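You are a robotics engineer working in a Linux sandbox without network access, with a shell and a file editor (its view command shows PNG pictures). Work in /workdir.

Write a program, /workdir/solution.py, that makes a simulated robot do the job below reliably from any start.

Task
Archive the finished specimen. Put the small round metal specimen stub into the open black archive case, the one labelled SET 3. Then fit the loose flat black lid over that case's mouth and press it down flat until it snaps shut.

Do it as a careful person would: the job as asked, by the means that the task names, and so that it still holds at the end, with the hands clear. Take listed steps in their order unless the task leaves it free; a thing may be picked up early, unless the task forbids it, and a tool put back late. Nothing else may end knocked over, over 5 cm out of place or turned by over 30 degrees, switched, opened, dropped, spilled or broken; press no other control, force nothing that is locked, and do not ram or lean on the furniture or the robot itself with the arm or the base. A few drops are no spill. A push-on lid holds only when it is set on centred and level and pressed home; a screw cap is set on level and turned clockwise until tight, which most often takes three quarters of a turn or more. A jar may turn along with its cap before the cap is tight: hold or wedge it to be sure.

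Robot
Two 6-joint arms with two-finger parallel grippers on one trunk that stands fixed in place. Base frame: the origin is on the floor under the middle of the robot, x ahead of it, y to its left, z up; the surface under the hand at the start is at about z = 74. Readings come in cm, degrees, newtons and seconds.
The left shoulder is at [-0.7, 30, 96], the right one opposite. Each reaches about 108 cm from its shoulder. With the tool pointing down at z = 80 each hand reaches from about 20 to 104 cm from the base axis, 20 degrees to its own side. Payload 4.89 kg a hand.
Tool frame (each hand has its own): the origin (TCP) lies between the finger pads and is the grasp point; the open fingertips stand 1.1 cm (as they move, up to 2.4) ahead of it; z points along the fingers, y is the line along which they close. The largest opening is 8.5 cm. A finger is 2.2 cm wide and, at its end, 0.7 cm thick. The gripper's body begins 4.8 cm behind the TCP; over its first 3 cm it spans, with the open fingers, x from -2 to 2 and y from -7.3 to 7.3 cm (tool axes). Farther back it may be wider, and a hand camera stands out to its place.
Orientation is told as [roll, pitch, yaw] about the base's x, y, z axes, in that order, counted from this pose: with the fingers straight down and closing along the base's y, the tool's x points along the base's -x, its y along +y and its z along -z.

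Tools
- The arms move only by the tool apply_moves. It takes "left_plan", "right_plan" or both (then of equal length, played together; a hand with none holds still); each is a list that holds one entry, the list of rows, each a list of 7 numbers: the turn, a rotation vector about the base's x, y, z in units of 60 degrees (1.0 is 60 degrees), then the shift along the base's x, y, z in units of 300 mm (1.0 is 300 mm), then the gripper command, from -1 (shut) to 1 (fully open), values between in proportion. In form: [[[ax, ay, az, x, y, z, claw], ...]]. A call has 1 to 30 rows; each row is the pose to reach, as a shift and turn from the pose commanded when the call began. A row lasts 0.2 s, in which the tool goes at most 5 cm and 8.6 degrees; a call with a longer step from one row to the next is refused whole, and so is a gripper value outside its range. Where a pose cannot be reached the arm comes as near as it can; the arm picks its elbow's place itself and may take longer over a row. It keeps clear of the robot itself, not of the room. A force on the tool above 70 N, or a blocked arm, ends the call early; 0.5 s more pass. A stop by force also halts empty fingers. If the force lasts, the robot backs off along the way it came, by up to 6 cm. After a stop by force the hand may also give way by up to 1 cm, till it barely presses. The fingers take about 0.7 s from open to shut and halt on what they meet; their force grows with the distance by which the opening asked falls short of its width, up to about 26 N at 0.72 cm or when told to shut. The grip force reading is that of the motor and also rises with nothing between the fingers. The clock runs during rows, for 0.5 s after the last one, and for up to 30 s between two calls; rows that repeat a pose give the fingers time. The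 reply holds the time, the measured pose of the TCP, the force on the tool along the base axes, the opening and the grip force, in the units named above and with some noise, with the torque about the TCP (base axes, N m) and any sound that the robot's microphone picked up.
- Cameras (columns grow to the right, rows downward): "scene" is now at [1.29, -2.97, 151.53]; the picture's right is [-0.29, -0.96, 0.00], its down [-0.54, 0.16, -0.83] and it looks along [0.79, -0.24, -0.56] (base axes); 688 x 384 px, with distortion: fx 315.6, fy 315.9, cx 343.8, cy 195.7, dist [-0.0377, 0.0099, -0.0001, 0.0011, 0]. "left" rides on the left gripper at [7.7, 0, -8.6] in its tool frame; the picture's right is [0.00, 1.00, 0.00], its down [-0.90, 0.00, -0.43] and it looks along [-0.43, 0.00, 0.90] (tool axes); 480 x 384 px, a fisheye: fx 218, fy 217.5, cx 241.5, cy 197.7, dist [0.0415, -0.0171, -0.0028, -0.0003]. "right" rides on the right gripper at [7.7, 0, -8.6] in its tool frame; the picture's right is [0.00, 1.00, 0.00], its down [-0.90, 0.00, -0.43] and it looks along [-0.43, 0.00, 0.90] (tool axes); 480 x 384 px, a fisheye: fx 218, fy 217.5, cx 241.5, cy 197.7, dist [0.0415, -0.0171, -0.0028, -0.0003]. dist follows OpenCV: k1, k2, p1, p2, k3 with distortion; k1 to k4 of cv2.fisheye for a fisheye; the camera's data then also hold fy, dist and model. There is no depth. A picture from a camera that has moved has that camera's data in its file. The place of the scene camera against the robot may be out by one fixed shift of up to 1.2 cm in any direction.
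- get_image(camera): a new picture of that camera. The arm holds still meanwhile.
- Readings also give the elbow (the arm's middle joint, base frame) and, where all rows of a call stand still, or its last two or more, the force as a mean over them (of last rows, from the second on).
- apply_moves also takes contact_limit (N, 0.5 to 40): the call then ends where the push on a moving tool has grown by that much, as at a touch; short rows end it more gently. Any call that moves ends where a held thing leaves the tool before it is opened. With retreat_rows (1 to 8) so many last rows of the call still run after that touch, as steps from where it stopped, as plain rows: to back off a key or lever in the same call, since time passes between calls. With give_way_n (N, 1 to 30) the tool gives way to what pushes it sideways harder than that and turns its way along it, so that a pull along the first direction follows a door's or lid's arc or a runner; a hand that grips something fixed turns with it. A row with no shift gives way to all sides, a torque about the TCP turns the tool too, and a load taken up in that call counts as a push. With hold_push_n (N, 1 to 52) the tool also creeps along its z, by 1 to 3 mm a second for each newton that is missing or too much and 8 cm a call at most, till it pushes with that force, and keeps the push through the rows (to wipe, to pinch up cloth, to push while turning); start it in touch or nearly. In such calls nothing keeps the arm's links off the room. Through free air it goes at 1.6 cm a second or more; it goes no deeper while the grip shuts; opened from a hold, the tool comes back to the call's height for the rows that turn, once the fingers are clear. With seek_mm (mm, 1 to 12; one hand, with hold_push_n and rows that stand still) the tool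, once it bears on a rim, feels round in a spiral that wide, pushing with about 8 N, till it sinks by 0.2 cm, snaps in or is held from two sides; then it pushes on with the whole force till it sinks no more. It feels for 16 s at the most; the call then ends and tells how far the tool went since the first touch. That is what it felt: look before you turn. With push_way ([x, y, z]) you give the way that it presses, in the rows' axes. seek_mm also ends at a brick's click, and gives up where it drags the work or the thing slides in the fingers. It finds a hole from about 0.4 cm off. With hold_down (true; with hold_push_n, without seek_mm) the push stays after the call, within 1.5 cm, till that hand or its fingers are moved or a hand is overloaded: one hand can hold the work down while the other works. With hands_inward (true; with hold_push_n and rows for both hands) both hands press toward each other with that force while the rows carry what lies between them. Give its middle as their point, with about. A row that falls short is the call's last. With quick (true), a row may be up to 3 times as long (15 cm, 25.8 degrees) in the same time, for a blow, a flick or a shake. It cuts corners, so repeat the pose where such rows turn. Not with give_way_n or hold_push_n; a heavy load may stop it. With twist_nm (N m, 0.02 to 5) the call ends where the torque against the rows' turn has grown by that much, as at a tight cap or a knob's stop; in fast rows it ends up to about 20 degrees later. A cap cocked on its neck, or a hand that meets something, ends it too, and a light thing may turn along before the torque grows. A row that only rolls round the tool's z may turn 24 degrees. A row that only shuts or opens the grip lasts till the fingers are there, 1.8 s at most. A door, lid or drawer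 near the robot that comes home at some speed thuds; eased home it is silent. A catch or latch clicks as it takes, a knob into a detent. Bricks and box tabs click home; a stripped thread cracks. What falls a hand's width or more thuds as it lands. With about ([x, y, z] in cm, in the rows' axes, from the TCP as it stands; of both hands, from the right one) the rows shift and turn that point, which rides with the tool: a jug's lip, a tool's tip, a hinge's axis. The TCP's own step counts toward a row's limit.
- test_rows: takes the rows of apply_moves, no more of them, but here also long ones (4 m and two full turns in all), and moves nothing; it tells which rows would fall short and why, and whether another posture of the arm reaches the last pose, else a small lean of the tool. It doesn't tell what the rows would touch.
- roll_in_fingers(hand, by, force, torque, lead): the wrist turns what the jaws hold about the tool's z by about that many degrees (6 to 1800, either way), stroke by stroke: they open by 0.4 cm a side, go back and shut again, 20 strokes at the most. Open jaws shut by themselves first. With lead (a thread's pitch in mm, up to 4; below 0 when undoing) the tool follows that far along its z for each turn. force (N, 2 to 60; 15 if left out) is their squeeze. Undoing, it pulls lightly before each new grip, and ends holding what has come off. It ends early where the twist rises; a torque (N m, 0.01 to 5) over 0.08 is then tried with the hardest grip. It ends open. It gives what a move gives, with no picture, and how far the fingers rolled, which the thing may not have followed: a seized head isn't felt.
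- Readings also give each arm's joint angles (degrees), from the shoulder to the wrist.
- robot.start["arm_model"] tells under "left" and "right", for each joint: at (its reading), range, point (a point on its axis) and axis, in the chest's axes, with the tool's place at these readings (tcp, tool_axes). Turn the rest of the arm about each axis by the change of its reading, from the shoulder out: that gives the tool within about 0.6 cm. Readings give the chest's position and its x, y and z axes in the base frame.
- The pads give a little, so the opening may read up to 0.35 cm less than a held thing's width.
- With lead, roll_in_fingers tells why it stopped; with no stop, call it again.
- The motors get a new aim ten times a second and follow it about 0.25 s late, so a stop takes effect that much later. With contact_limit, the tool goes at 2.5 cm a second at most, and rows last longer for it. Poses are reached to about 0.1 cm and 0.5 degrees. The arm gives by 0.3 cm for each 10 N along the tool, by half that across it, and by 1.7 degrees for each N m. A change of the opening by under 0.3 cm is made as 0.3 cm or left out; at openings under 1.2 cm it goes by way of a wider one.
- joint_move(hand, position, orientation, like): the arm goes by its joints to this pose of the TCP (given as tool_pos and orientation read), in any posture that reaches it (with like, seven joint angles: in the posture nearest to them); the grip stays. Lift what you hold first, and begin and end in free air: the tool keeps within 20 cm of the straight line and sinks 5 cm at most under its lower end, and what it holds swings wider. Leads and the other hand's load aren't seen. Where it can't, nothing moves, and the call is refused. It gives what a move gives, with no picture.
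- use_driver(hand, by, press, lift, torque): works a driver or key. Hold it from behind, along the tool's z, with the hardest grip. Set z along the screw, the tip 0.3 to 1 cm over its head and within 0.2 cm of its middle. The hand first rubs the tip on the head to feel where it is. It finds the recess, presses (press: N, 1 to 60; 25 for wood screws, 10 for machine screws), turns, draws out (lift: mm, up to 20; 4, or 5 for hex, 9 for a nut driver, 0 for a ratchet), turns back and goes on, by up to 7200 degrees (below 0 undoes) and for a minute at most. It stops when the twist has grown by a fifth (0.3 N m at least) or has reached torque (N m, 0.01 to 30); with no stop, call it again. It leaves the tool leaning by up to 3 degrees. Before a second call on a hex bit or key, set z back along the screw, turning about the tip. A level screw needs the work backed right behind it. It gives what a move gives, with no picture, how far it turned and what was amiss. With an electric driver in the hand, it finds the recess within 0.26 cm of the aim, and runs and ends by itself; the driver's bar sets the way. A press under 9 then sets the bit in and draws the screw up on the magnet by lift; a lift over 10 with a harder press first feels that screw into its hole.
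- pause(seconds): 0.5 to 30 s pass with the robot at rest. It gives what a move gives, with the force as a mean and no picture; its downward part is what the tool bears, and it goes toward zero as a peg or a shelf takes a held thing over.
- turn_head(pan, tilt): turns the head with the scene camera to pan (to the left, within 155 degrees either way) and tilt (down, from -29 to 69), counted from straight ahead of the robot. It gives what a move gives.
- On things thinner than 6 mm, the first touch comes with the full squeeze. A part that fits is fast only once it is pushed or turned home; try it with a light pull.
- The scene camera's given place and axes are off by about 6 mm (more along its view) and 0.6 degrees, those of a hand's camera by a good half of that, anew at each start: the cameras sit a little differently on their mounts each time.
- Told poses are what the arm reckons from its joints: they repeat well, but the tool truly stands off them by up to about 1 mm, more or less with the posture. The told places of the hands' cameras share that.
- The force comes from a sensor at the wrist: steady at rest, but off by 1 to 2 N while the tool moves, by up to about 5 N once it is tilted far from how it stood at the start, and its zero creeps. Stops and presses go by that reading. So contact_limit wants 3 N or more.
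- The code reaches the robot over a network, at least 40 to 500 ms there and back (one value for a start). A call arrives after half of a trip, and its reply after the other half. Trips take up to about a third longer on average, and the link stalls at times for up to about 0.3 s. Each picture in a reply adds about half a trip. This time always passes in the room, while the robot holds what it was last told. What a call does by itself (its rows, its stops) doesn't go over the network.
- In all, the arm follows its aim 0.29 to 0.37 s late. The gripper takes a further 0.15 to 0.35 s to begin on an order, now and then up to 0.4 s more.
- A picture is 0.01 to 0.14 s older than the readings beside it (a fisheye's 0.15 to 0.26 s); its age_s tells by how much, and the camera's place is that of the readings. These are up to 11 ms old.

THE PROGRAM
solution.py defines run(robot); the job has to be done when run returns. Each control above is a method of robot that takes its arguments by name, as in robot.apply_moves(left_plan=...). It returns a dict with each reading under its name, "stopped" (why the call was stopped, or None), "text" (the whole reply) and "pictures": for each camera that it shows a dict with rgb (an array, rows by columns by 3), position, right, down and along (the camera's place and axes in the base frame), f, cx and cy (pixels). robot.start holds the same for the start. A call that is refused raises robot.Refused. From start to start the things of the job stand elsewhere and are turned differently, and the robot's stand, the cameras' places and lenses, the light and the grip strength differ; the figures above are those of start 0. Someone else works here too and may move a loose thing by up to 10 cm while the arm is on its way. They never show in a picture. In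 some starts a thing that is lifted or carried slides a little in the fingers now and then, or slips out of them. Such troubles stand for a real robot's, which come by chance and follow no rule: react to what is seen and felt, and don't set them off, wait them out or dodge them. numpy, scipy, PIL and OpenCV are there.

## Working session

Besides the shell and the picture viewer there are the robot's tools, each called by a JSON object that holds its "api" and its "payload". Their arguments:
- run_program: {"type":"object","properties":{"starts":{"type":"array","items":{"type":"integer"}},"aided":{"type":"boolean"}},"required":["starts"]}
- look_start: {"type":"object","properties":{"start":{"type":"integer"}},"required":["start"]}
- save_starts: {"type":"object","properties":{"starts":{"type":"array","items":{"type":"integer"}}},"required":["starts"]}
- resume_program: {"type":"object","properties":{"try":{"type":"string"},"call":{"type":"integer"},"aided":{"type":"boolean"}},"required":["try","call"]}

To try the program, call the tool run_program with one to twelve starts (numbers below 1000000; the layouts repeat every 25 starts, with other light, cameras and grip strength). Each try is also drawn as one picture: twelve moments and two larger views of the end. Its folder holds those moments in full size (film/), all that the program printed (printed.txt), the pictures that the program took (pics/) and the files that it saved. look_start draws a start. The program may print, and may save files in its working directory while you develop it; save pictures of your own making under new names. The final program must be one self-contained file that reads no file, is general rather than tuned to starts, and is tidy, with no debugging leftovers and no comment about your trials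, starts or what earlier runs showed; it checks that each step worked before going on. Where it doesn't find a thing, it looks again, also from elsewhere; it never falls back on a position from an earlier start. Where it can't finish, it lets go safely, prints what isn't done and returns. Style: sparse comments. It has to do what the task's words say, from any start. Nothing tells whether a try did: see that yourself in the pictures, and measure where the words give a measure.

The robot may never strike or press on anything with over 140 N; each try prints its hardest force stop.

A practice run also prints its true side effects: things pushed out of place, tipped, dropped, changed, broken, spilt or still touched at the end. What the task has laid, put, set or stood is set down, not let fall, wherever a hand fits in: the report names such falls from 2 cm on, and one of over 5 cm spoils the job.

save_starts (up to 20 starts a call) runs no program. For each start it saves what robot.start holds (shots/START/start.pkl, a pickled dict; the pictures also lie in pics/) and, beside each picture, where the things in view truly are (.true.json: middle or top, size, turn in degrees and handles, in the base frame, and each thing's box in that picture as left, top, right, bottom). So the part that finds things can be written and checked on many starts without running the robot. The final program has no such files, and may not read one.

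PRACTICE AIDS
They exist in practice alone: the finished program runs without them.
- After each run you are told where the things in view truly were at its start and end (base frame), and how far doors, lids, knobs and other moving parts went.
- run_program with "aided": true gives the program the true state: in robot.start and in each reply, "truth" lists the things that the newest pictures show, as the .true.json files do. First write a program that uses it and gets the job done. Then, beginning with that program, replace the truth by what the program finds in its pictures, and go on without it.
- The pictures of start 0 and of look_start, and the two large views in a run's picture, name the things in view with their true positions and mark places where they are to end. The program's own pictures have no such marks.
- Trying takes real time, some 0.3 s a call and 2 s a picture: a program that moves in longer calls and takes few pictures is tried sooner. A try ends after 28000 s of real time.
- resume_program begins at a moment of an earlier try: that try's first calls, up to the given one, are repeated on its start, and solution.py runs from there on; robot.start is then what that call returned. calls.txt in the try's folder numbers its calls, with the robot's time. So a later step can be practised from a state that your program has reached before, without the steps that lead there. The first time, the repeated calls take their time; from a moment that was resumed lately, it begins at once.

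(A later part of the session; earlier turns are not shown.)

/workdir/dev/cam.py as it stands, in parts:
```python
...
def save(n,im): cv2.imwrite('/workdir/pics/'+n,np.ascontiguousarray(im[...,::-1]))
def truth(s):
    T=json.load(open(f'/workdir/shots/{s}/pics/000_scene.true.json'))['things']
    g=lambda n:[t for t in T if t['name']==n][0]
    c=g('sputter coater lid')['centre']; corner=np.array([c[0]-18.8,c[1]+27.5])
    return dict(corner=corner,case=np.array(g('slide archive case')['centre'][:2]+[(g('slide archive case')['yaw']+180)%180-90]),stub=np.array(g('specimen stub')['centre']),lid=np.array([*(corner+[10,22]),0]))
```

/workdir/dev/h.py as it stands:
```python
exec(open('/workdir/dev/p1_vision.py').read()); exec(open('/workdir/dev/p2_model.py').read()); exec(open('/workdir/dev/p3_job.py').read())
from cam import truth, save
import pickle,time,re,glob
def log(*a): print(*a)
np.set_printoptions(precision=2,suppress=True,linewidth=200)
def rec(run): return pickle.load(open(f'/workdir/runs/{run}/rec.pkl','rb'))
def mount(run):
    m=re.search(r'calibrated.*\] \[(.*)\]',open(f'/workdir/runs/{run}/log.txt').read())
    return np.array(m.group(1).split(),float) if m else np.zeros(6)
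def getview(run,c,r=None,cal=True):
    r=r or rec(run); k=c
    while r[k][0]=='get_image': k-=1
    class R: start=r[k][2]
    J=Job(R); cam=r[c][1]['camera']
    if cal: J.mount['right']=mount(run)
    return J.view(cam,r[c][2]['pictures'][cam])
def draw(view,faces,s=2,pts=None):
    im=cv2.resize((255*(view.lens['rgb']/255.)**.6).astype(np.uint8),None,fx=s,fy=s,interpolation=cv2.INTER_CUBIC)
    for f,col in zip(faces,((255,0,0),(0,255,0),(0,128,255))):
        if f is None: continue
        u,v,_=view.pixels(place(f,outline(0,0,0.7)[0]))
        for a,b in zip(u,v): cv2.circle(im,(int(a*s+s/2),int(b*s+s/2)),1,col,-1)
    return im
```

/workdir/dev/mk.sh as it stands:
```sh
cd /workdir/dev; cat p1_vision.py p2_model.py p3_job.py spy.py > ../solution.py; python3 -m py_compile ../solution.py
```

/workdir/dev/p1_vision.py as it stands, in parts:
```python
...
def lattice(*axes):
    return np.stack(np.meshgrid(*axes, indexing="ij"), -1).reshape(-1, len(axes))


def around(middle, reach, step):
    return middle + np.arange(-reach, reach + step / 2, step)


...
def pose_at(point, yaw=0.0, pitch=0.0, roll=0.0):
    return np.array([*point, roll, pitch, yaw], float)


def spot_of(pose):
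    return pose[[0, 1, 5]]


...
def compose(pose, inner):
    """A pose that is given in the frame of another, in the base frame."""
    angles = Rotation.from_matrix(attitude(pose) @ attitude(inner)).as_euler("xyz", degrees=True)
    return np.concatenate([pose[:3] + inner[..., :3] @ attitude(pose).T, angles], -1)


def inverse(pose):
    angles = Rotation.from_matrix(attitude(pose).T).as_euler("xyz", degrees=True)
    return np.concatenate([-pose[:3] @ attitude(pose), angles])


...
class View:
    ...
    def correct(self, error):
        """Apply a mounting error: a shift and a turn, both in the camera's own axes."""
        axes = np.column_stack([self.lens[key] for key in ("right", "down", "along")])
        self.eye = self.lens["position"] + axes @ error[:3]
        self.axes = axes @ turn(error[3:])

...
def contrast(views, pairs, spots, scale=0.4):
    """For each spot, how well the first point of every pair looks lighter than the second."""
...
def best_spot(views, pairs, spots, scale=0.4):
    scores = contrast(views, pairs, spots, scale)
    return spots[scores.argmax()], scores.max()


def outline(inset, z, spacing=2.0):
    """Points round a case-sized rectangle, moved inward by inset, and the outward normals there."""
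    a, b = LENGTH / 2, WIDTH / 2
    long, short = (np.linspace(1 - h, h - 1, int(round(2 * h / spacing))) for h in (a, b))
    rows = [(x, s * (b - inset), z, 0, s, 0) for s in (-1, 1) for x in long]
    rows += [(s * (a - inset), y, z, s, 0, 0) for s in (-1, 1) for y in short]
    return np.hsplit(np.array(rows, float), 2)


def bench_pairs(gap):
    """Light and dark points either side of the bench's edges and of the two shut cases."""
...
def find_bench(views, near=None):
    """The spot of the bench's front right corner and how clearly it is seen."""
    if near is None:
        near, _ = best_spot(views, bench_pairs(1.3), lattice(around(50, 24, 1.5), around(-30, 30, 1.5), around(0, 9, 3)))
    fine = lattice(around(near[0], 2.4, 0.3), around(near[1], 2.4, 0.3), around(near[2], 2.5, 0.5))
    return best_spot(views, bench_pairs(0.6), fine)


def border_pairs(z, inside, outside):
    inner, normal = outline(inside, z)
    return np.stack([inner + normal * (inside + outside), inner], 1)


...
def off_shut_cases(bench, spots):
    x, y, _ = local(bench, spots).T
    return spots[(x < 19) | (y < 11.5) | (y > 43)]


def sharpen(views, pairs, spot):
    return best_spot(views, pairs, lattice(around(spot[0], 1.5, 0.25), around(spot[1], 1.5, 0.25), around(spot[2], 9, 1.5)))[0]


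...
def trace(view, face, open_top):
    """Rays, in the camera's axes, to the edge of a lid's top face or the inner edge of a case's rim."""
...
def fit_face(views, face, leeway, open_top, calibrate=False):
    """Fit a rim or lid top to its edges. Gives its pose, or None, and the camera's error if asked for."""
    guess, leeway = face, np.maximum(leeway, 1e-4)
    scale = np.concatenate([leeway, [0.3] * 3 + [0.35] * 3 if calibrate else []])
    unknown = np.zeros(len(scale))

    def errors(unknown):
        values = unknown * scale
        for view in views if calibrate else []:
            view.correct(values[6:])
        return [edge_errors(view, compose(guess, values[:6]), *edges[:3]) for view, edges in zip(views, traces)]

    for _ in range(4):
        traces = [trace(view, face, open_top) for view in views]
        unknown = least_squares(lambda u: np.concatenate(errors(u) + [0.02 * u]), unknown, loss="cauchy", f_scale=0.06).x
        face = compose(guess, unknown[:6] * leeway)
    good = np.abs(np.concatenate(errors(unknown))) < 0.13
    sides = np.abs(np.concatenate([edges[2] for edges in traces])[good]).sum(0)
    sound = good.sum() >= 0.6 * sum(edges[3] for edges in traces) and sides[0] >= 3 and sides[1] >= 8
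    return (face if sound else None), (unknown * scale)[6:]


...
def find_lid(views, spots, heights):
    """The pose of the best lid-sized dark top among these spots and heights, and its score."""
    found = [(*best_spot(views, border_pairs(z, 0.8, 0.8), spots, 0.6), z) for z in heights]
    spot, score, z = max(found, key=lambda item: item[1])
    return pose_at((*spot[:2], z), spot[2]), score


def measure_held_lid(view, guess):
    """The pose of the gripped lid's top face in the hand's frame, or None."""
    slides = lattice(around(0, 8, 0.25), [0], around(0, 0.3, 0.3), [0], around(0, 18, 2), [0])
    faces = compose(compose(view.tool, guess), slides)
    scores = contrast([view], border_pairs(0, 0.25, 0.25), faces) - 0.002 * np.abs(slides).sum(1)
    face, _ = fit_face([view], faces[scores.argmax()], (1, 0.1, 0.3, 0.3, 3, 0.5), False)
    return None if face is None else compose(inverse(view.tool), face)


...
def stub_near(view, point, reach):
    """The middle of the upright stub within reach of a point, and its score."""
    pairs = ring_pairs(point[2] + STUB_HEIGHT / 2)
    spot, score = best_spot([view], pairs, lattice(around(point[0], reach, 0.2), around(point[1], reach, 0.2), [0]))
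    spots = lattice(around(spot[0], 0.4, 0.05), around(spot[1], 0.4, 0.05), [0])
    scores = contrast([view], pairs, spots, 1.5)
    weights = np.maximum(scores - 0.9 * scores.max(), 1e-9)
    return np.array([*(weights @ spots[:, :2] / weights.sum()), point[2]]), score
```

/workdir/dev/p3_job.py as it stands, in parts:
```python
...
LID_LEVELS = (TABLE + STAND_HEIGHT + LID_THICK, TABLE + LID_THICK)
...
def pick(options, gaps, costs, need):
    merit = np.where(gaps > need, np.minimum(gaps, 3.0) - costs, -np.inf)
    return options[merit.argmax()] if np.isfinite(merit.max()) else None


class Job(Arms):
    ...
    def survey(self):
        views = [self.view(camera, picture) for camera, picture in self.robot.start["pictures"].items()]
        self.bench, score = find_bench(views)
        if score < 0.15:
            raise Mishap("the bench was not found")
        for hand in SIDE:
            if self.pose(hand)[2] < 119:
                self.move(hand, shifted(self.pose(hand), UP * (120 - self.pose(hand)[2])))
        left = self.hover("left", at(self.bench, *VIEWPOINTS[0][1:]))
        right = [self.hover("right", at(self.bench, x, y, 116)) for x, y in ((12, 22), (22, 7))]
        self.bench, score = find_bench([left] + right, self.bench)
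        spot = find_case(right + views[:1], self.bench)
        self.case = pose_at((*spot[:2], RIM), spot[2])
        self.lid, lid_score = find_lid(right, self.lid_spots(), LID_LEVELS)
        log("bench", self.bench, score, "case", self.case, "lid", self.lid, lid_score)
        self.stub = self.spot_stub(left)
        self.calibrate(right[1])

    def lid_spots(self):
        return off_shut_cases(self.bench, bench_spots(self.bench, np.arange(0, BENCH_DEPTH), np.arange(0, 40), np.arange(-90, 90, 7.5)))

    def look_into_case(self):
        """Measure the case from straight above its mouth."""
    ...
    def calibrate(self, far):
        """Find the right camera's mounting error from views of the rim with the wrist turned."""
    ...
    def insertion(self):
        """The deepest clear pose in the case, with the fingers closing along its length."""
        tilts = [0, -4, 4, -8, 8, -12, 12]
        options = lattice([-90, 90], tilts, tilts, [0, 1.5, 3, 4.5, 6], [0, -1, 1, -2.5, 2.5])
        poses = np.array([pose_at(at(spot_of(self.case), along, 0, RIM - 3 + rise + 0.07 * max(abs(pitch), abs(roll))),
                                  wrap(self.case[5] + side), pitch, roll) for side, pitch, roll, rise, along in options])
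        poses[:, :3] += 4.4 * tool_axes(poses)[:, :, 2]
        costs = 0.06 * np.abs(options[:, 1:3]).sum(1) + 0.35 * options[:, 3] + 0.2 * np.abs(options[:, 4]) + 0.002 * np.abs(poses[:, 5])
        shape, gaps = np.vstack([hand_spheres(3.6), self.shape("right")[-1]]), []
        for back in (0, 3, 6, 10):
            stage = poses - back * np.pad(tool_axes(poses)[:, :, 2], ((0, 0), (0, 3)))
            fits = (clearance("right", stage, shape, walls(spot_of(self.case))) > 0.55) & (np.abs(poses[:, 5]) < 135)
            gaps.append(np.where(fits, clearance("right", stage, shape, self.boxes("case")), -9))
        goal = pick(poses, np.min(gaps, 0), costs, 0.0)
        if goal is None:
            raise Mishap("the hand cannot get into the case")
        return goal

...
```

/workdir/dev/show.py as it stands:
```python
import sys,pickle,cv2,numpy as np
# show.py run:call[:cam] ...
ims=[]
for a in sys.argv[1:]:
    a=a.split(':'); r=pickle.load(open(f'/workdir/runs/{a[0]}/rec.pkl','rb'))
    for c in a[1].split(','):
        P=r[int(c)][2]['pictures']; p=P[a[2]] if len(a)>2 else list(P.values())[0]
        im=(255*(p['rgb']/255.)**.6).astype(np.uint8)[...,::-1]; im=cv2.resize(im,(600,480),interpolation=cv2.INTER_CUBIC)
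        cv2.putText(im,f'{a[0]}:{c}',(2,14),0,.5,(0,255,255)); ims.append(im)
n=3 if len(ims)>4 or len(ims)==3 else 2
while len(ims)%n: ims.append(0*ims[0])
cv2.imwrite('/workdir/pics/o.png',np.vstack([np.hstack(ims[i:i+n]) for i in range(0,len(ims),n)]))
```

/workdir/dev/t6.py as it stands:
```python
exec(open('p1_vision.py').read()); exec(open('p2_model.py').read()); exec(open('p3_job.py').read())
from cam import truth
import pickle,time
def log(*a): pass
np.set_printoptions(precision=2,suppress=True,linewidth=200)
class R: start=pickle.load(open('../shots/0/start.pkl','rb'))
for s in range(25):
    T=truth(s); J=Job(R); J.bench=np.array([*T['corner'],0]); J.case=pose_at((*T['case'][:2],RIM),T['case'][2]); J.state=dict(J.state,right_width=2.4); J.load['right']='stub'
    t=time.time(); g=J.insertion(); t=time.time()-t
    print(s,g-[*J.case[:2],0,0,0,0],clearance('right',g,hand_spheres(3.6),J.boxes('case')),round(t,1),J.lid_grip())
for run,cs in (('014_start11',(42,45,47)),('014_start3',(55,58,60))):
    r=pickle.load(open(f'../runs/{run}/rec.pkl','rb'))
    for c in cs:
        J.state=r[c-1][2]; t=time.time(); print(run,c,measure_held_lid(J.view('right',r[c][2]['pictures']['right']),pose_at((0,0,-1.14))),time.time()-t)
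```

```bash
cd /workdir/dev; cat > ed.py <<'E'
class F:
    def __init__(s,n): s.n=n; s.s=open(n).read()
    def rep(s,a,b):
        assert s.s.count(a)==1,(s.s.count(a),a)
        s.s=s.s.replace(a,b); s.w()
    def cut(s,a,b,new):
        i=s.s.index(a); j=s.s.index(b,i) if b else len(s.s); s.s=s.s[:i]+new+s.s[j:]; s.w()
    def w(s): open(s.n,'w').write(s.s)
V,M,J=F('p1_vision.py'),F('p2_model.py'),F('p3_job.py')
E
python3 - <<'E'
from ed import *
V.rep('''def outline(inset''','''def peak_spot(views, pairs, spots, scale):
    """The middle of the best-scoring spots, which is finer than their spacing."""
    scores = contrast(views, pairs, spots, scale)
    weights = np.maximum(scores - 0.9 * scores.max(), 1e-9)
    return weights @ spots / weights.sum(), scores.max()


def outline(inset''')
V.rep("return best_spot(views, bench_pairs(0.6), fine)","return peak_spot(views, bench_pairs(0.6), fine, 0.6)")
V.cut("    spots = lattice(around(spot[0], 0.4, 0.05)",None,'''    spot, _ = peak_spot([view], pairs, lattice(around(spot[0], 0.4, 0.05), around(spot[1], 0.4, 0.05), [0]), 1.5)
    return np.array([*spot[:2], point[2]]), score
''')
V.rep("sides[1] >= 8","sides[1] >= (8 if open_top else 5)")
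V.rep('''    return None if face is None else compose(inverse(view.tool), face)
''','''    return None if face is None else compose(inverse(view.tool), face)
''')
J.rep('''        self.calibrate(right[1])
''','''        self.calibrate(right[1])
        for view in right:
            view.correct(self.mount["right"])
        self.bench, _ = find_bench(right, self.bench)
        log("bench", self.bench)
''')
J.rep("goal = pick(poses, np.min(gaps, 0), costs, 0.0)","goal = pick(poses, 2.5 * np.min(gaps, 0), costs, 0.0)")
E
bash mk.sh; python3 t6.py | awk 'NR==1||NR==2||NR==6||NR==7||NR==11||NR==12||NR==23'
```

```text
0 [ -1.59   0.    91.94  12.     0.   -90.  ] [1.97] 0.6 [ -0.28   0.     1.31   0.   -10.     0.  ]
1 [ 0.58 -0.37 85.61 -8.    4.   84.  ] [1.66] 0.6 [0.   0.   1.14 0.   0.   0.  ]
5 [ -1.64  -0.43  91.98  12.    -8.   -96.  ] [0.45] 0.6 [-2.2   0.    1.26  0.   -7.    0.  ]
6 [ -0.09   0.6   90.48  12.     8.   -90.  ] [1.18] 0.6 [ -0.28   0.     1.31   0.   -10.     0.  ]
10 [  0.91  -0.03  85.94 -12.     0.    88.  ] [1.36] 0.6 [0.   0.   1.14 0.   0.   0.  ]
11 [ -1.89   0.    91.6    8.     0.   -90.  ] [1.27] 0.7 [ -0.28   0.     1.31   0.   -10.     0.  ]
22 [  0.91   0.6   85.98  12.     8.   -90.  ] [1.19] 0.6 [-0.2   0.    1.26  0.   -7.    0.  ]
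```

{"api": "run_program", "payload": {"starts": [0,5,11,1]}}

```text
start 0: the program ran to its end; ended at 162 s after 72 calls; force stops 0; side effects: none; picture: runs/018_start0/film.png
truly, at the start (base frame, cm): specimen stub middle [84.7, 21.2, 74.9], turned 99.0 degrees; slide archive case middle [75.0, -17.4, 83.2], turned -90.0 degrees; sputter coater lid middle [62.8, -54.5, 115.4], turned to -0.0 degrees (shut 0.0, open 88.0); sputter coater power switch middle [44.3, -45.0, 88.5], turned to -0.0 degrees (shut 0.0, open 36.0); slide archive case lid middle [75.0, -9.2, 92.7], turned -90.0 degrees; slide archive case lid middle [75.0, -1.0, 92.7], turned -90.0 degrees
truly, at the end (base frame, cm): specimen stub middle [68.3, -17.6, 75.5], turned 81.0 degrees; slide archive case middle [75.0, -17.4, 83.2], turned -90.0 degrees; slide archive case lid middle [75.0, -9.2, 92.7], turned -90.0 degrees; sputter coater lid middle [62.8, -54.5, 115.4], turned to -0.0 degrees (shut 0.0, open 88.0); slide archive case lid middle [75.0, -1.0, 92.7], turned -90.0 degrees; sputter coater power switch middle [44.3, -45.0, 88.5], turned to -0.0 degrees (shut 0.0, open 36.0); slide archive case middle [75.0, -9.2, 83.2], turned -90.0 degrees; printed sheet middle [59.0, 37.0, 74.0], its own corners [[49.7, 22.0, 74.1], [71.2, 24.2, 74.0], [68.3, 52.0, 74.0], [46.8, 49.7, 74.0]], 100% lying open; slide archive case lid middle [54.0, -5.0, 77.8], turned -90.0 degrees; ring binder middle [69.0, 9.5, 88.5], turned -90.0 degrees; filament box middle [54.0, -5.0, 75.7], turned 0.0 degrees; slide archive case middle [75.0, -1.0, 83.2], turned -90.0 degrees
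truly, parts that move: sputter coater lid turns from 0 (shut) to 88 (open) degrees: -0 at the start, -0 to -0 on the way, -0 at the end; sputter coater power switch turns from 0 (shut) to 36 (open) degrees: -0 at the start, -0 to -0 on the way, -0 at the end; plastic tower top drawer slides from 0 (shut) to 260 (open) mm: 0 at the start, 0 to 0 on the way, 0 at the end
shut_case: the lid is not where it was seen
shut_case: the lid is not where it was seen
shut_case: the lid is not where it was seen
shut_case: the lid is not where it was seen
shut_case: the lid is not where it was seen
gave up on shut_case

start 5: the program ran to its end; ended at 161 s after 74 calls; force stops 0; side effects: archive case/cap is still touched; picture: runs/018_start5/film.png
truly, at the start (base frame, cm): specimen stub middle [67.7, 17.4, 74.9], turned -62.0 degrees; slide archive case middle [82.4, -24.1, 83.2], turned 84.0 degrees; sputter coater lid middle [67.8, -54.5, 115.4], turned to -0.0 degrees (shut 0.0, open 88.0); sputter coater power switch middle [49.3, -45.0, 88.5], turned to -0.0 degrees (shut 0.0, open 36.0); ring binder middle [74.0, 9.5, 88.5], turned -90.0 degrees; slide archive case lid middle [80.0, -1.0, 92.7], turned -90.0 degrees; sputter coater timer knob middle [49.7, -57.0, 88.0], turned to 0.0 degrees (shut 0.0, open 180.0); sputter coater pump button middle [41.8, -48.0, 80.7], slid to -0.0 (shut 0.0, open 0.3); slide archive case lid middle [80.0, -9.2, 92.7], turned -90.0 degrees; slide archive case lid middle [59.0, -5.0, 77.8], turned -90.0 degrees
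truly, at the end (base frame, cm): specimen stub middle [79.2, -22.6, 75.2], turned 143.0 degrees; slide archive case middle [82.4, -24.1, 83.2], turned 84.0 degrees; slide archive case lid middle [63.1, -21.1, 113.6], turned -90.0 degrees; slide archive case lid middle [80.0, -9.2, 92.7], turned -90.0 degrees; sputter coater lid middle [67.8, -54.5, 115.4], turned to -0.0 degrees (shut 0.0, open 88.0); slide archive case lid middle [80.0, -1.0, 92.7], turned -90.0 degrees; sputter coater power switch middle [49.3, -45.0, 88.5], turned to -0.0 degrees (shut 0.0, open 36.0); slide archive case middle [80.0, -9.2, 83.2], turned -90.0 degrees; printed sheet middle [64.0, 37.0, 74.0], its own corners [[54.7, 22.0, 74.1], [76.2, 24.3, 74.0], [73.3, 52.0, 74.0], [51.8, 49.7, 74.0]], 100% lying open; ring binder middle [74.0, 9.5, 88.5], turned -90.0 degrees; filament box middle [59.0, -5.0, 75.7], turned 0.0 degrees; slide archive case middle [80.0, -1.0, 83.2], turned -90.0 degrees
truly, parts that move: sputter coater lid turns from 0 (shut) to 88 (open) degrees: -0 at the start, -0 to -0 on the way, -0 at the end; sputter coater power switch turns from 0 (shut) to 36 (open) degrees: -0 at the start, -0 to -0 on the way, -0 at the end; sputter coater timer knob turns from 0 (shut) to 180 (open) degrees: 0 at the start, 0 to 0 on the way, 0 at the end; sputter coater pump button slides from 0 (shut) to 3 (open) mm: -0 at the start, -0 to -0 on the way, -0 at the end; plastic tower top drawer slides from 0 (shut) to 260 (open) mm: 0 at the start, 0 to 0 on the way, 0 at the end
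store_stub: the stub slipped out of the left hand
shut_case: the case was not seen beside the lid
shut_case: the case was not seen beside the lid
shut_case: the case was not seen beside the lid
shut_case: the case was not seen beside the lid
shut_case: the case was not seen beside the lid
gave up on shut_case

start 11: the program ran to its end; ended at 117 s after 56 calls; force stops 0; side effects: none; picture: runs/018_start11/film.png
truly, at the start (base frame, cm): specimen stub middle [57.6, 19.4, 74.9], turned 45.0 degrees; slide archive case middle [80.0, -17.4, 83.2], turned -90.0 degrees; sputter coater lid middle [67.8, -54.5, 115.4], turned to -0.0 degrees (shut 0.0, open 88.0); sputter coater power switch middle [49.3, -45.0, 88.5], turned to -0.0 degrees (shut 0.0, open 36.0); ring binder middle [74.0, 9.5, 88.5], turned -90.0 degrees; slide archive case lid middle [80.0, -9.2, 92.7], turned -90.0 degrees; sputter coater timer knob middle [49.7, -57.0, 88.0], turned to 0.0 degrees (shut 0.0, open 180.0); slide archive case lid middle [80.0, -1.0, 92.7], turned -90.0 degrees; sputter coater pump button middle [41.7, -48.0, 80.7], slid to -0.0 (shut 0.0, open 0.3); slide archive case lid middle [59.0, -5.0, 77.8], turned -90.0 degrees
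truly, at the end (base frame, cm): specimen stub middle [78.2, -16.6, 75.2], turned 157.0 degrees; slide archive case middle [79.8, -17.4, 83.2], turned -89.0 degrees; slide archive case lid middle [79.8, -17.4, 92.7], turned -90.0 degrees; slide archive case lid middle [80.1, -9.2, 92.7], turned -90.0 degrees; sputter coater lid middle [67.8, -54.5, 115.4], turned to -0.0 degrees (shut 0.0, open 88.0); slide archive case lid middle [80.0, -1.0, 92.7], turned -90.0 degrees; sputter coater power switch middle [49.3, -45.0, 88.5], turned to -0.0 degrees (shut 0.0, open 36.0); slide archive case middle [80.1, -9.2, 83.2], turned -90.0 degrees; printed sheet middle [64.0, 37.0, 74.0], its own corners [[54.7, 22.0, 74.1], [76.2, 24.2, 74.0], [73.3, 52.0, 74.0], [51.8, 49.7, 74.0]], 100% lying open; ring binder middle [74.0, 9.5, 88.5], turned -90.0 degrees; filament box middle [59.0, -5.1, 75.7], turned 0.0 degrees; slide archive case middle [80.0, -1.0, 83.2], turned -90.0 degrees
truly, parts that move: sputter coater lid turns from 0 (shut) to 88 (open) degrees: -0 at the start, -0 to -0 on the way, -0 at the end; sputter coater power switch turns from 0 (shut) to 36 (open) degrees: -0 at the start, -0 to -0 on the way, -0 at the end; sputter coater timer knob turns from 0 (shut) to 180 (open) degrees: 0 at the start, 0 to 0 on the way, 0 at the end; sputter coater pump button slides from 0 (shut) to 3 (open) mm: -0 at the start, -0 to -0 on the way, -0 at the end; plastic tower top drawer slides from 0 (shut) to 260 (open) mm: 0 at the start, 0 to 0 on the way, 0 at the end

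start 1: the program ran to its end; ended at 166 s after 74 calls; force stops 0; side effects: none; picture: runs/018_start1/film.png
truly, at the start (base frame, cm): specimen stub middle [76.8, 12.2, 74.9], turned 97.0 degrees; slide archive case middle [73.0, -26.3, 83.2], turned 84.0 degrees; sputter coater lid middle [62.8, -59.5, 115.4], turned to -0.0 degrees (shut 0.0, open 88.0); sputter coater power switch middle [44.3, -50.0, 88.5], turned to -0.0 degrees (shut 0.0, open 36.0); sputter coater timer knob middle [44.7, -62.0, 88.0], turned to 0.0 degrees (shut 0.0, open 180.0)
truly, at the end (base frame, cm): specimen stub middle [69.6, -26.5, 75.5], turned 87.0 degrees; slide archive case middle [73.0, -26.3, 83.2], turned 84.0 degrees; slide archive case lid middle [75.0, -14.2, 92.7], turned -90.0 degrees; sputter coater lid middle [62.8, -59.5, 115.4], turned to -0.0 degrees (shut 0.0, open 88.0); slide archive case lid middle [75.0, -6.0, 92.7], turned -90.0 degrees; sputter coater power switch middle [44.3, -50.0, 88.5], turned to -0.0 degrees (shut 0.0, open 36.0); slide archive case middle [75.0, -14.2, 83.2], turned -90.0 degrees; printed sheet middle [59.0, 32.0, 74.0], its own corners [[49.7, 17.0, 74.1], [71.2, 19.2, 74.0], [68.3, 47.0, 74.0], [46.8, 44.7, 74.0]], 100% lying open; slide archive case lid middle [54.0, -10.0, 77.8], turned -90.0 degrees; ring binder middle [69.0, 4.5, 88.5], turned -90.0 degrees; filament box middle [54.0, -10.0, 75.7], turned 0.0 degrees; slide archive case middle [75.0, -6.0, 83.2], turned -90.0 degrees
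truly, parts that move: sputter coater lid turns from 0 (shut) to 88 (open) degrees: -0 at the start, -0 to -0 on the way, -0 at the end; sputter coater power switch turns from 0 (shut) to 36 (open) degrees: -0 at the start, -0 to -0 on the way, -0 at the end; sputter coater timer knob turns from 0 (shut) to 180 (open) degrees: 0 at the start, 0 to 0 on the way, 0 at the end; plastic tower top drawer slides from 0 (shut) to 260 (open) mm: 0 at the start, 0 to 0 on the way, 0 at the end
shut_case: the lid is not where it was seen
shut_case: the lid is not where it was seen
shut_case: the lid is not where it was seen
shut_case: the lid is not where it was seen
shut_case: the lid is not where it was seen
gave up on shut_case
```

```bash
cd /workdir/runs; cat > ../dev/lg.sh <<'E'
# lg.sh run [from [to]] : compact log
awk -v a=${2:-0} -v b=${3:-9999} '/^ *#[0-9]/{n=substr($1,2)+0} n>=a&&n<=b' /workdir/runs/$1/log.txt | grep -v ' image \(left\|right\)$XXX' | sed -e 's/, / /g; s/  */ /g; s/the force on the tool changed by as much.*/TOUCH/; s/stopped in row/row/; s/(\(left\|right\) hand)://; s/\[.contact_limit.\]/CL/' | cut -c1-170
E
bash ../dev/lg.sh 018_start0 36 62; echo; bash ../dev/lg.sh 018_start5 18 70
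```

```text
 #36 t86.3 r [53.04 -5.37 99.55] [-0.1 -10.2 0.0] w2.4 g26.0 F[0.2 0.5 0.3] 
 #37 t92.5 r [72.86 -18.02 99.67] [12.2 8.3 -89.2] w2.4 g25.3 F[-0.2 0.3 -0.2] 
 #38 image right
case check [ 75.01 -17.4 92.4 -0. -0. 0.39]
 #39 t96.3 r [74.13 -17.29 93.78] [12.0 7.8 -89.7] w2.4 g25.9 F[0.2 0.1 0.6] CL 
 #40 image right
case check [ 75. -17.43 92.4 0. -0. 0.31]
 #41 t99.4 r [74.89 -16.72 90.46] [12.0 7.8 -89.7] w2.4 g25.4 F[-0.1 -0.6 -0.2] CL 
 #42 t101.0 r [74.87 -16.82 90.43] [12.0 7.8 -89.7] w3.6 g0.1 F[-0.2 -0.2 -0.5] thud
 #43 t102.8 r [72.91 -18.06 99.64] [11.9 8.4 -89.7] w3.6 g0.1 F[0.4 -0.1 -0.3] 
 #44 t104.8 r [72.91 -18.06 99.62] [11.8 8.4 -89.7] w8.52 g0.1 F[0.4 -0.2 -0.3] 
 #45 t110.6 r [65.06 -11.18 99.69] [0.1 -0.2 -0.3] w8.52 g0.0 F[-0.4 -0.2 -0.2] 
 #46 t113.0 r [55.29 -5.39 85.01] [0.1 -0.2 0.2] w8.52 g0.0 F[0.3 -0.3 0.2] 
 #47 image right
lid None
MISHAP the lid is not where it was seen
 #48 t116.9 r [56.04 -5.3 116.07] [-0.1 0.3 0.7] w8.52 g0.1 F[-0.1 -0.3 -0.1] 
 #49 image right
 #50 t119.5 r [66.18 -20.25 115.96] [-0.1 -0.1 0.8] w8.52 g0.0 F[-1.0 -0.6 -0.4] 
 #51 image right
search lid [54.01 -5.32 78.1 0. 0. 0.47] 0.66
 #52 t124.2 r [55.46 -5.28 85.12] [0.2 -0.1 0.2] w8.52 g0.0 F[0.2 0.1 -0.5] 
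 #53 image right
lid None
MISHAP the lid is not where it was seen
 #54 t128.0 r [56.05 -5.3 116.02] [0.0 0.3 0.2] w8.52 g0.1 F[-0.6 0.0 -0.1] 
 #55 image right
 #56 t130.7 r [66.12 -20.25 115.95] [-0.1 -0.2 0.7] w8.52 g0.1 F[0.0 -0.1 0.5] 
 #57 image right
search lid [54.01 -5.32 78.1 0. 0. 0.47] 0.68
 #58 t135.3 r [55.49 -5.25 85.1] [-0.1 -0.2 0.7] w8.52 g0.0 F[0.6 0.0 0.4] 
 #59 image right
lid None
MISHAP the lid is not where it was seen
 #60 t139.1 r [56.05 -5.3 116.0] [0.1 0.1 0.2] w8.52 g0.0 F[-0.5 -0.1 -0.4] 
 #61 image right
 #62 t141.8 r [66.1 -20.25 116.02] [0.2 0.1 0.2] w8.52 g0.1 F[-0.3 -0.3 0.6] 

 #18 t41.4 l [75.29 30.51 112.97] [0.0 -0.1 0.1] w5.24 g0.0 F[0.0 -0.3 0.3] 
 #19 t46.8 l [67.47 18.9 82.77] [0.1 -9.9 -90.1] w5.24 g0.1 F[-0.2 0.6 -0.3] 
 #20 image left
stub near [67.74 17.95 74.9 ] 0.96
 #21 t48.4 l [67.82 18.83 80.46] [0.1 -9.9 -90.0] w5.24 g0.2 F[0.0 0.8 0.4] 
 #22 t51.2 l [67.69 18.37 76.85] [0.1 -9.9 -90.0] w5.24 g0.0 F[0.2 0.6 0.5] CL 
 #23 t53.0 l [67.68 18.37 76.87] [-0.1 -9.9 -90.0] w2.44 g34.6 F[0.0 0.4 0.7] 
 #24 t54.4 l [67.78 18.27 78.89] [-0.1 -10.0 -90.0] w2.44 g34.8 F[0.4 0.6 -0.7] 
 #25 t56.7 l [64.11 18.87 78.9] [0.1 -10.2 -60.0] w0.0 g26.9 F[0.2 0.5 -0.2] row 8  the held thing left the tool; the commanded pose is now the measured one 
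 #26 t58.5 pause r [61.26 -21.17 115.95] [0.1 -0.4 0.0] w8.52 g0.1 F[-0.3 -0.2 0.1] ['seconds'] 
MISHAP the stub slipped out of the left hand
 #27 t60.6 l [64.11 18.86 78.9] [0.0 -10.2 -60.1] w8.52 g0.1 F[0.3 0.5 0.3] 
 #28 t64.9 l [75.09 30.94 112.98] [0.0 0.0 0.3] w8.52 g0.1 F[-0.1 -0.1 0.2] 
 #29 image left
spot stub [63.73 17.89 0.13] 0.58
 #30 t67.0 l [75.1 30.93 112.98] [0.0 0.0 0.3] w5.24 g0.1 F[-0.3 -0.5 0.1] 
 #31 t71.8 l [63.34 19.17 82.77] [0.1 -10.0 -75.1] w5.24 g0.0 F[0.1 0.7 -0.4] 
 #32 image left
stub near [63.81 18.06 74.9 ] 0.97
 #33 t73.3 l [63.57 19.02 80.45] [0.0 -10.0 -75.1] w5.24 g0.0 F[-0.3 0.5 0.1] 
 #34 t76.1 l [63.68 18.46 76.9] [0.0 -10.0 -75.1] w5.24 g0.1 F[0.4 0.0 0.0] CL 
 #35 t77.9 l [63.68 18.46 76.91] [0.1 -10.0 -75.1] w2.44 g35.1 F[0.3 0.2 0.3] 
 #36 t79.3 l [63.79 18.36 78.82] [0.0 -10.0 -75.1] w2.44 g34.5 F[-0.1 0.8 -0.3] 
 #37 t81.5 l [54.99 15.18 78.89] [-0.1 -10.0 -59.9] w2.44 g34.7 F[0.1 0.7 -0.9] 
 #38 t85.3 l [54.96 15.18 77.0] [-0.1 -10.0 -60.0] w2.44 g34.1 F[0.0 0.3 0.3] CL row 16  TOUCH
 #39 t87.1 pause r [61.26 -21.17 115.95] [0.1 -0.4 0.0] w8.52 g0.1 F[-0.1 0.2 -0.2] ['seconds'] 
 #40 t88.7 l [54.96 15.18 77.0] [-0.2 -10.0 -60.0] w4.48 g0.0 F[-0.1 0.5 -0.2] 
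 #41 t90.3 l [54.44 16.06 82.88] [-0.1 -10.0 -60.0] w4.48 g0.0 F[-0.1 0.4 -0.6] 
 #42 t94.6 l [61.07 44.96 113.99] [0.1 0.0 0.3] w4.48 g0.0 F[0.0 -0.7 -0.3] 
 #43 t96.5 r [61.26 -21.17 115.95] [0.1 -0.4 0.0] w5.24 g0.0 F[-0.4 -0.3 -0.4] 
 #44 t101.3 r [53.71 14.9 82.86] [-0.2 -9.7 0.1] w5.24 g0.1 F[0.2 0.1 -0.4] 
 #45 image right
stub near [55.3 14.3 74.9] 0.99
 #46 t102.9 r [54.36 14.25 80.34] [0.0 -10.1 0.0] w5.24 g0.1 F[-0.2 0.0 -0.1] 
 #47 t105.5 r [54.93 14.35 76.85] [0.0 -10.2 0.0] w5.24 g0.0 F[0.4 -0.4 -0.4] CL 
 #48 t107.3 r [54.93 14.35 76.87] [0.0 -10.2 0.0] w2.44 g34.9 F[0.1 -0.4 0.2] 
 #49 t108.7 r [54.97 14.26 78.87] [0.0 -10.2 0.0] w2.44 g34.3 F[0.0 0.1 -0.5] 
insertion [ 80.77 -24.58 91.98 12. -8. -96.09]
 #50 t113.8 r [58.13 -5.08 99.7] [0.0 -9.8 0.0] w2.44 g35.0 F[0.1 0.4 -0.9] 
 #51 t119.6 r [79.29 -23.34 99.65] [12.3 -8.1 -96.2] w2.44 g34.4 F[0.2 0.2 -0.1] 
 #52 image right
case check [ 82.36 -24.11 92.4 -0. -0. -6.18]
 #53 t123.6 r [80.38 -24.25 93.77] [12.2 -8.1 -96.2] w2.44 g35.0 F[0.1 0.0 -0.2] CL 
 #54 image right
case check [ 82.37 -24.1 92.4 -0. -0. -6.19]
 #55 t126.0 r [80.82 -24.61 92.04] [11.6 -7.8 -96.1] w2.44 g34.7 F[0.1 -0.1 0.0] CL 
 #56 t127.6 r [80.82 -24.61 92.04] [11.6 -7.8 -96.1] w3.6 g0.1 F[0.2 -0.1 0.1] thud
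 #57 t129.2 r [79.23 -23.37 99.65] [12.0 -8.2 -96.1] w3.6 g0.0 F[0.8 -0.4 -0.6] 
 #58 t131.2 r [79.23 -23.38 99.65] [12.0 -8.2 -96.1] w8.52 g0.0 F[0.5 -0.3 -0.5] 
 #59 t137.2 r [70.2 -17.05 99.62] [0.1 0.1 0.5] w8.52 g0.1 F[-0.1 -0.1 -0.1] 
 #60 t139.8 r [60.9 -5.91 85.09] [0.0 0.2 0.0] w8.52 g0.1 F[-0.4 -0.7 0.4] 
 #61 image right
lid [59. -5.05 77.93 -0. -0. 0.03]
 #62 t142.0 r [56.77 -5.09 80.37] [0.0 -7.1 -0.1] w8.52 g0.0 F[-0.1 0.0 -0.3] 
 #63 t143.8 r [56.82 -5.09 79.33] [0.0 -7.1 -0.1] w8.52 g0.0 F[-0.2 0.1 -0.3] CL 
 #64 t146.0 r [56.81 -5.09 79.36] [0.0 -7.1 -0.1] w7.2 g34.7 F[-0.2 -0.1 -0.2] 
 #65 t147.4 r [56.87 -5.01 82.39] [0.0 -7.1 -0.1] w7.2 g35.0 F[0.3 0.2 -0.8] 
 #66 image right
in hand [ 2.03 0. -1.52 -0. 7. 0. ] [ 2.07 -0.02 -1.7 0.02 6.65 0.34]
 #67 t150.9 r [58.17 -11.19 98.22] [0.0 -7.0 -0.1] w7.2 g34.4 F[0.2 0.0 -0.9] 
 #68 t154.1 r [78.26 -13.68 98.28] [0.2 -7.3 -5.8] w7.2 g35.0 F[-0.6 0.3 -0.8] 
 #69 image right
side None
MISHAP the case was not seen beside the lid
 #70 image right
side None
MISHAP the case was not seen beside the lid
```

```bash
cd /workdir/runs; bash ../dev/lg.sh 018_start11 25; bash ../dev/lg.sh 018_start1 40 58
```

```text
 #25 t56.0 r [52.3 1.09 99.84] [0.0 -20.0 0.2] w2.41 g29.9 F[-0.3 1.6 -1.1] 
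 #26 t62.2 r [76.89 -17.43 99.76] [-8.0 -0.1 89.2] w2.37 g29.4 F[-0.4 0.6 -0.5] 
 #27 image right
case check [ 80.08 -17.46 92.4 -0. 0. -0.45]
 #28 t65.7 r [77.79 -17.41 93.93] [-7.9 -0.1 89.4] w2.37 g30.3 F[0.0 0.2 0.1] CL 
 #29 image right
case check [ 80.01 -17.53 92.4 0. 0. -1.07]
 #30 t68.2 r [78.06 -17.46 91.63] [-8.0 -0.1 88.9] w2.37 g29.8 F[-0.6 0.5 0.1] CL 
 #31 t69.7 r [78.07 -17.45 91.63] [-8.0 -0.1 88.9] w3.59 g0.0 F[-0.8 0.5 0.3] thud
 #32 t71.4 r [76.99 -17.41 99.79] [-8.0 0.4 89.4] w3.59 g0.1 F[0.6 0.7 -0.7] 
 #33 t73.3 r [76.96 -17.41 99.77] [-7.9 0.4 89.4] w8.47 g0.1 F[0.6 0.6 -0.5] 
 #34 t78.5 r [70.19 -11.1 99.8] [-0.1 -0.4 -0.2] w8.47 g0.1 F[0.8 0.1 0.3] 
 #35 t80.8 r [60.62 -5.65 85.04] [0.0 0.1 -0.2] w8.47 g0.0 F[0.8 0.5 0.2] 
 #36 image right
lid [59. -5.13 77.92 0. -0. -0.76]
 #37 t82.7 r [58.69 -5.12 80.52] [-0.1 -9.7 -0.8] w8.47 g0.1 F[0.1 0.7 0.0] 
 #38 t84.4 r [58.68 -5.12 79.38] [0.2 -10.3 -0.8] w8.47 g0.1 F[-0.1 0.6 0.0] CL 
 #39 t86.9 r [58.67 -5.11 79.39] [0.2 -10.3 -0.7] w7.22 g30.0 F[-0.5 0.8 1.7] 
 #40 t88.2 r [58.79 -5.16 82.32] [-0.1 -9.7 -0.6] w7.22 g29.8 F[0.1 0.5 -0.9] 
 #41 image right
in hand [ 0.05 0. -1.34 -0. 10. 0. ] [ 0.06 -0.19 -1.54 -0. 10.4 0.15]
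 #42 t91.2 r [58.22 -4.9 98.36] [-0.1 -9.8 -0.6] w7.22 g29.6 F[0.4 0.6 -0.9] 
 #43 t94.7 r [80.87 -7.51 98.24] [0.2 -10.3 -1.2] w7.22 g30.3 F[-0.6 1.3 -0.7] 
 #44 image right
side [ 79.83 -17.53 92.4 0. 0. -0.16]
 #45 t97.4 r [75.47 -17.48 99.39] [0.1 -9.9 -0.1] w7.22 g29.5 F[0.5 1.0 -0.8] 
 #46 image right
in hand [ 0.08 -0.18 -1.56 0.01 10.38 0.19]
 #47 t99.2 r [79.5 -17.4 96.49] [-0.1 -10.4 -0.1] w7.22 g29.6 F[-0.2 0.8 -0.2] 
 #48 t100.3 r [79.49 -17.37 95.35] [-0.1 -10.5 -0.6] w7.22 g29.9 F[-0.1 0.8 -0.1] 
 #49 t103.7 r [79.44 -17.26 94.46] [0.0 -10.4 -0.6] w7.22 g29.7 F[0.2 0.6 0.8] CL row 14  TOUCH
 #50 t105.2 pause r [79.44 -17.26 94.46] [-0.1 -10.4 -0.6] w7.22 g29.4 F[0.2 0.7 0.5] ['seconds'] 
seat [-0.03 0.09 -0.06 -0.12 -0.02 -0.25]
 #51 t107.2 r [79.45 -17.26 94.28] [0.1 -10.7 -0.6] w7.22 g30.1 F[-3.9 -1.0 21.0] ['hold_push_n' 'push_way'] 
 #52 t109.1 r [79.56 -17.24 94.12] [-0.1 -11.1 -0.5] w7.22 g30.0 F[-2.0 1.6 33.7] ['hold_push_n' 'push_way'] snap
 #53 t111.0 r [79.52 -17.28 94.07] [0.5 -10.8 -0.3] w7.25 g30.0 F[1.9 0.9 1.6] ['hold_push_n' 'push_way'] 
 #54 t112.5 r [79.51 -17.29 93.97] [0.1 -10.6 -0.2] w7.62 g0.1 F[0.3 0.0 0.7] 
 #55 t113.8 r [79.48 -17.28 96.94] [0.0 -10.6 -0.2] w7.62 g0.0 F[0.0 0.7 -0.7] 
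 #56 t116.7 r [61.12 -21.03 115.99] [0.0 0.1 -0.4] w7.62 g0.2 F[0.5 0.2 0.2] 
 #40 image right
case check [ 73. -26.32 92.4 -0. -0. -5.34]
 #41 t98.7 r [72.26 -26.31 93.7] [-12.1 0.1 84.8] w2.45 g30.7 F[0.6 -0.1 -0.2] CL 
 #42 image right
case check [ 72.92 -26.34 92.4 0. 0. -5.41]
 #43 t103.9 r [74.0 -26.44 85.98] [-12.1 0.1 84.8] w2.45 g30.7 F[0.7 -0.3 -0.3] CL 
 #44 t105.6 r [74.0 -26.43 85.97] [-12.1 0.1 84.8] w3.6 g0.0 F[0.9 -0.2 -0.2] 
 #45 t107.8 r [71.06 -26.19 99.59] [-12.1 0.1 84.8] w3.6 g0.1 F[0.8 -0.2 -0.3] 
 #46 t109.6 r [71.06 -26.19 99.59] [-12.1 0.1 84.8] w8.53 g0.0 F[0.5 -0.2 -0.6] 
 #47 t114.8 r [65.13 -16.24 99.57] [0.2 -0.1 0.4] w8.53 g0.2 F[0.2 -0.3 0.0] 
 #48 t117.2 r [55.59 -10.73 85.16] [0.2 -0.2 0.4] w8.53 g0.0 F[-0.1 -0.2 0.5] 
 #49 image right
lid None
MISHAP the lid is not where it was seen
 #50 t121.1 r [56.11 -10.34 116.01] [-0.2 0.1 0.4] w8.53 g0.1 F[0.3 -0.1 -0.4] 
 #51 image right
 #52 t123.7 r [66.21 -25.22 115.98] [-0.2 0.2 0.4] w8.53 g0.1 F[0.4 0.4 -0.3] 
 #53 image right
search lid [ 54.12 -10.32 78.1 0. 0. 0.41] 0.64
 #54 t128.3 r [55.65 -10.22 85.12] [0.1 -0.2 0.4] w8.53 g0.0 F[0.6 -0.2 0.2] 
 #55 image right
lid None
MISHAP the lid is not where it was seen
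 #56 t132.2 r [56.07 -10.35 115.99] [0.2 0.1 0.4] w8.53 g0.1 F[0.5 0.0 -0.3] 
 #57 image right
 #58 t134.7 r [66.25 -25.3 115.93] [0.0 -0.2 0.4] w8.53 g0.0 F[-0.2 0.3 0.1] 
```

```bash
cd /workdir/dev; grep -h "calibrated\|^bench\|^into" ../runs/018*/log.txt; python3 show.py 018_start0:47 018_start1:49 018_start5:69,61 018_start11:44,46
```

```text
bench [ 43.94 -27.43   0.18] 0.4 case [ 74.91 -17.33  92.4    0.     0.     0.18] lid [53.87 -5.4  78.1   0.    0.    0.18] 0.68
into [ 74.66 -17.47  92.4   -0.    -0.     0.02]
calibrated 3 [ 74.93 -17.38  92.4   -0.    -0.     0.31] [ 0.08  0.25  0.36  0.23  0.05 -0.15]
bench [ 44.19 -27.4    0.47]
bench [ 44.19 -32.8    0.35] 0.38 case [ 73.15 -26.62  92.4    0.     0.    -7.15] lid [ 54.06 -10.74  78.1    0.     0.     0.35] 0.65
into [ 73.04 -26.61  92.4   -0.    -0.    -5.57]
calibrated 3 [ 73.03 -26.35  92.4   -0.    -0.    -5.27] [ 0.18 -0.19  0.09 -0.33  0.25 -0.21]
bench [ 44.28 -32.39   0.41]
bench [ 49.12 -27.67   0.  ] 0.36 case [ 80.12 -16.67  92.4    0.     0.     0.  ] lid [59.12 -5.67 78.1   0.    0.    0.  ] 0.73
into [ 80.07 -17.49  92.4   -0.    -0.    -0.16]
calibrated 3 [ 79.98 -17.46  92.4   -0.    -0.    -0.83] [-0.26 -0.04 -0.22 -0.06  0.61  1.07]
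bench [ 49.05 -26.91  -0.42]
bench [ 49.45 -27.99   0.17] 0.38 case [ 82.44 -23.89  92.4    0.     0.    -7.33] lid [59.38 -5.96 78.1   0.    0.    0.17] 0.7
into [ 82.72 -24.62  92.4   -0.     0.    -6.19]
calibrated 3 [ 82.41 -24.15  92.4   -0.    -0.    -6.09] [ 0.12 -0.24 -0.5  -0.14  0.69  0.31]
bench [ 49.24 -27.15   0.13]
```

View /workdir/pics/o.png

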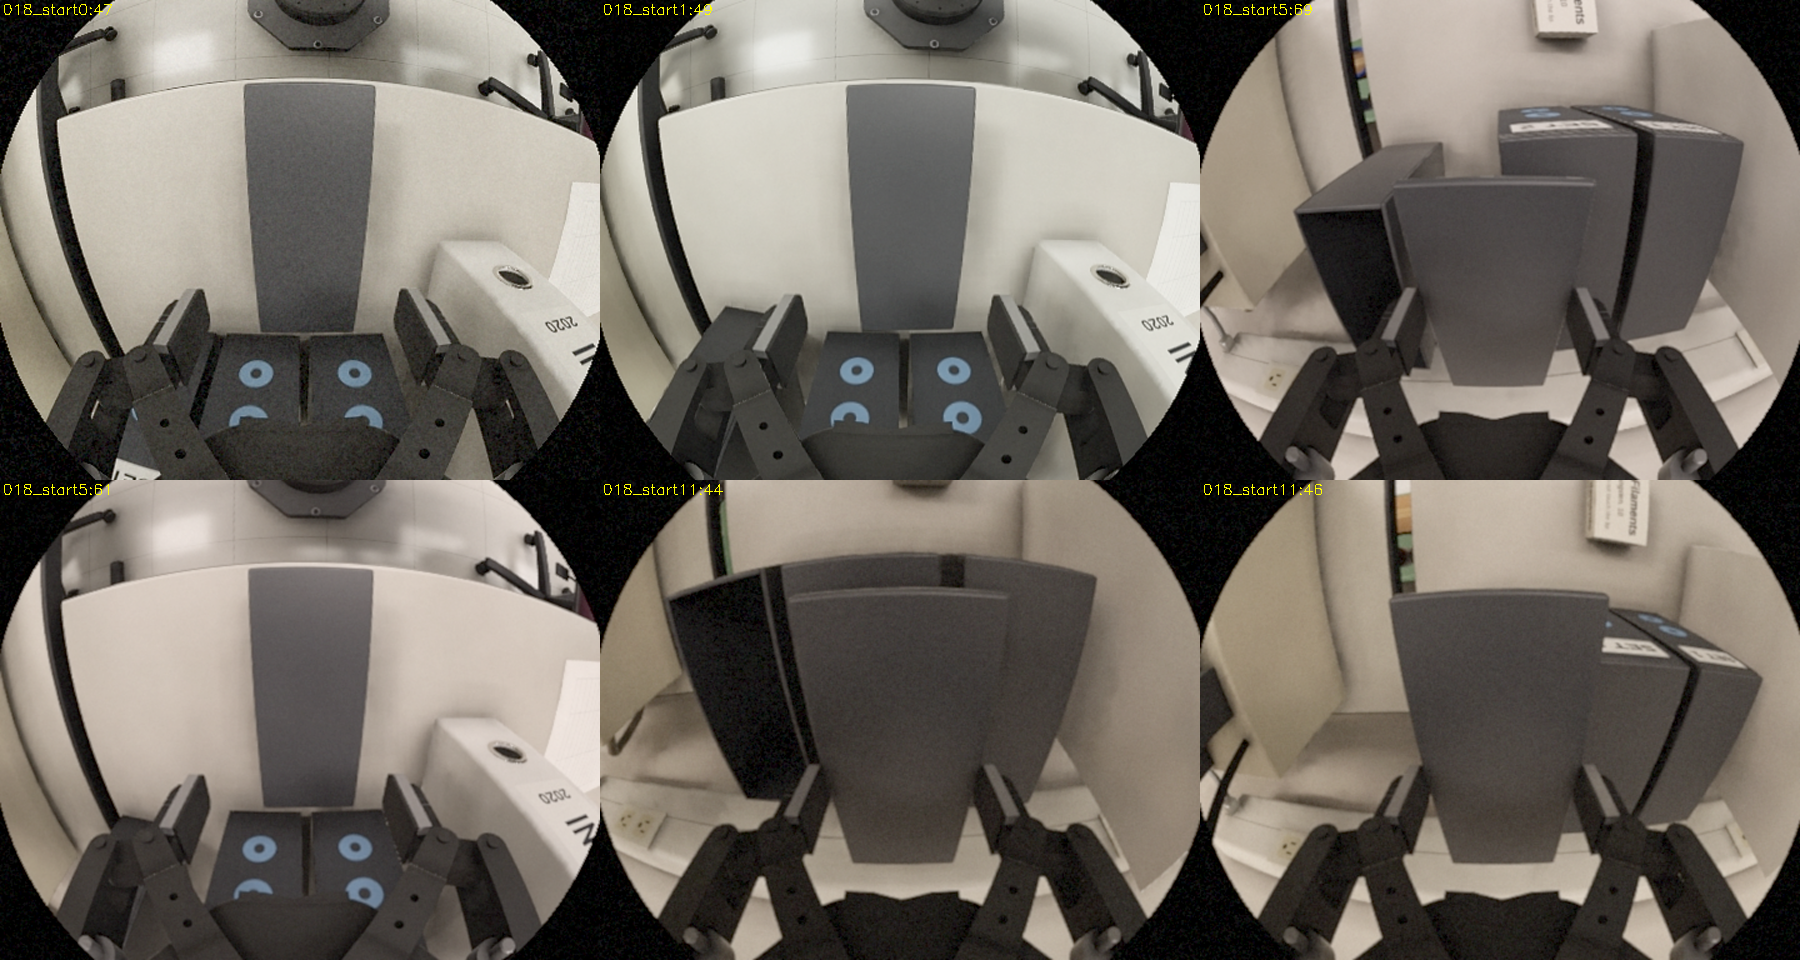

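```bash
cd /workdir/dev; cat > t8.py <<'E'
exec(open('h.py').read())
ims=[]
for run,c,s in (('018_start0',47,0),('018_start1',49,1),('014_start3',50,3)):
    view=getview(run,c); T=truth(s); bench=np.array([*T['corner'],0]); lid=T['lid']
    spots = lattice(around(lid[0], 11, 1), around(lid[1]-.4, 11, 1), np.arange(-90, 90, 6))
    l,sc = find_lid([view], off_shut_cases(bench, spots), LID_LEVELS)
    spot = sharpen([view], border_pairs(l[2], 0.25, 0.25), spot_of(l)); g=pose_at((*spot[:2], l[2]), spot[2])
    f=fit_face([view], g, (1, 1, 0.5, 0, 0, 5), False)[0]
    print(lid,l,sc,spot,f, np.abs(trace(view,g,False)[2]).sum(0))
    ims.append(draw(view,[l,g,f])[:,200:760])
save('o.png',np.hstack(ims))
E
python3 t8.py
```

```text
[54. -5.  0.] [57.  -5.4 78.1  0.   0.   0. ] 0.6340205073356628 [56.75 -4.9   0.  ] None [ 0. 22.  0.]
[ 54. -10.   0.] [ 57.  -10.4  78.1   0.    0.    0. ] 0.6273549199104309 [ 56.   -10.15   0.  ] None [ 0. 24.  0.]
[ 59. -10.   0.] [ 61.  -10.4  78.1   0.    0.    0. ] 0.6243072748184204 [60.  -9.9  0. ] None [ 0. 23.  0.]
```

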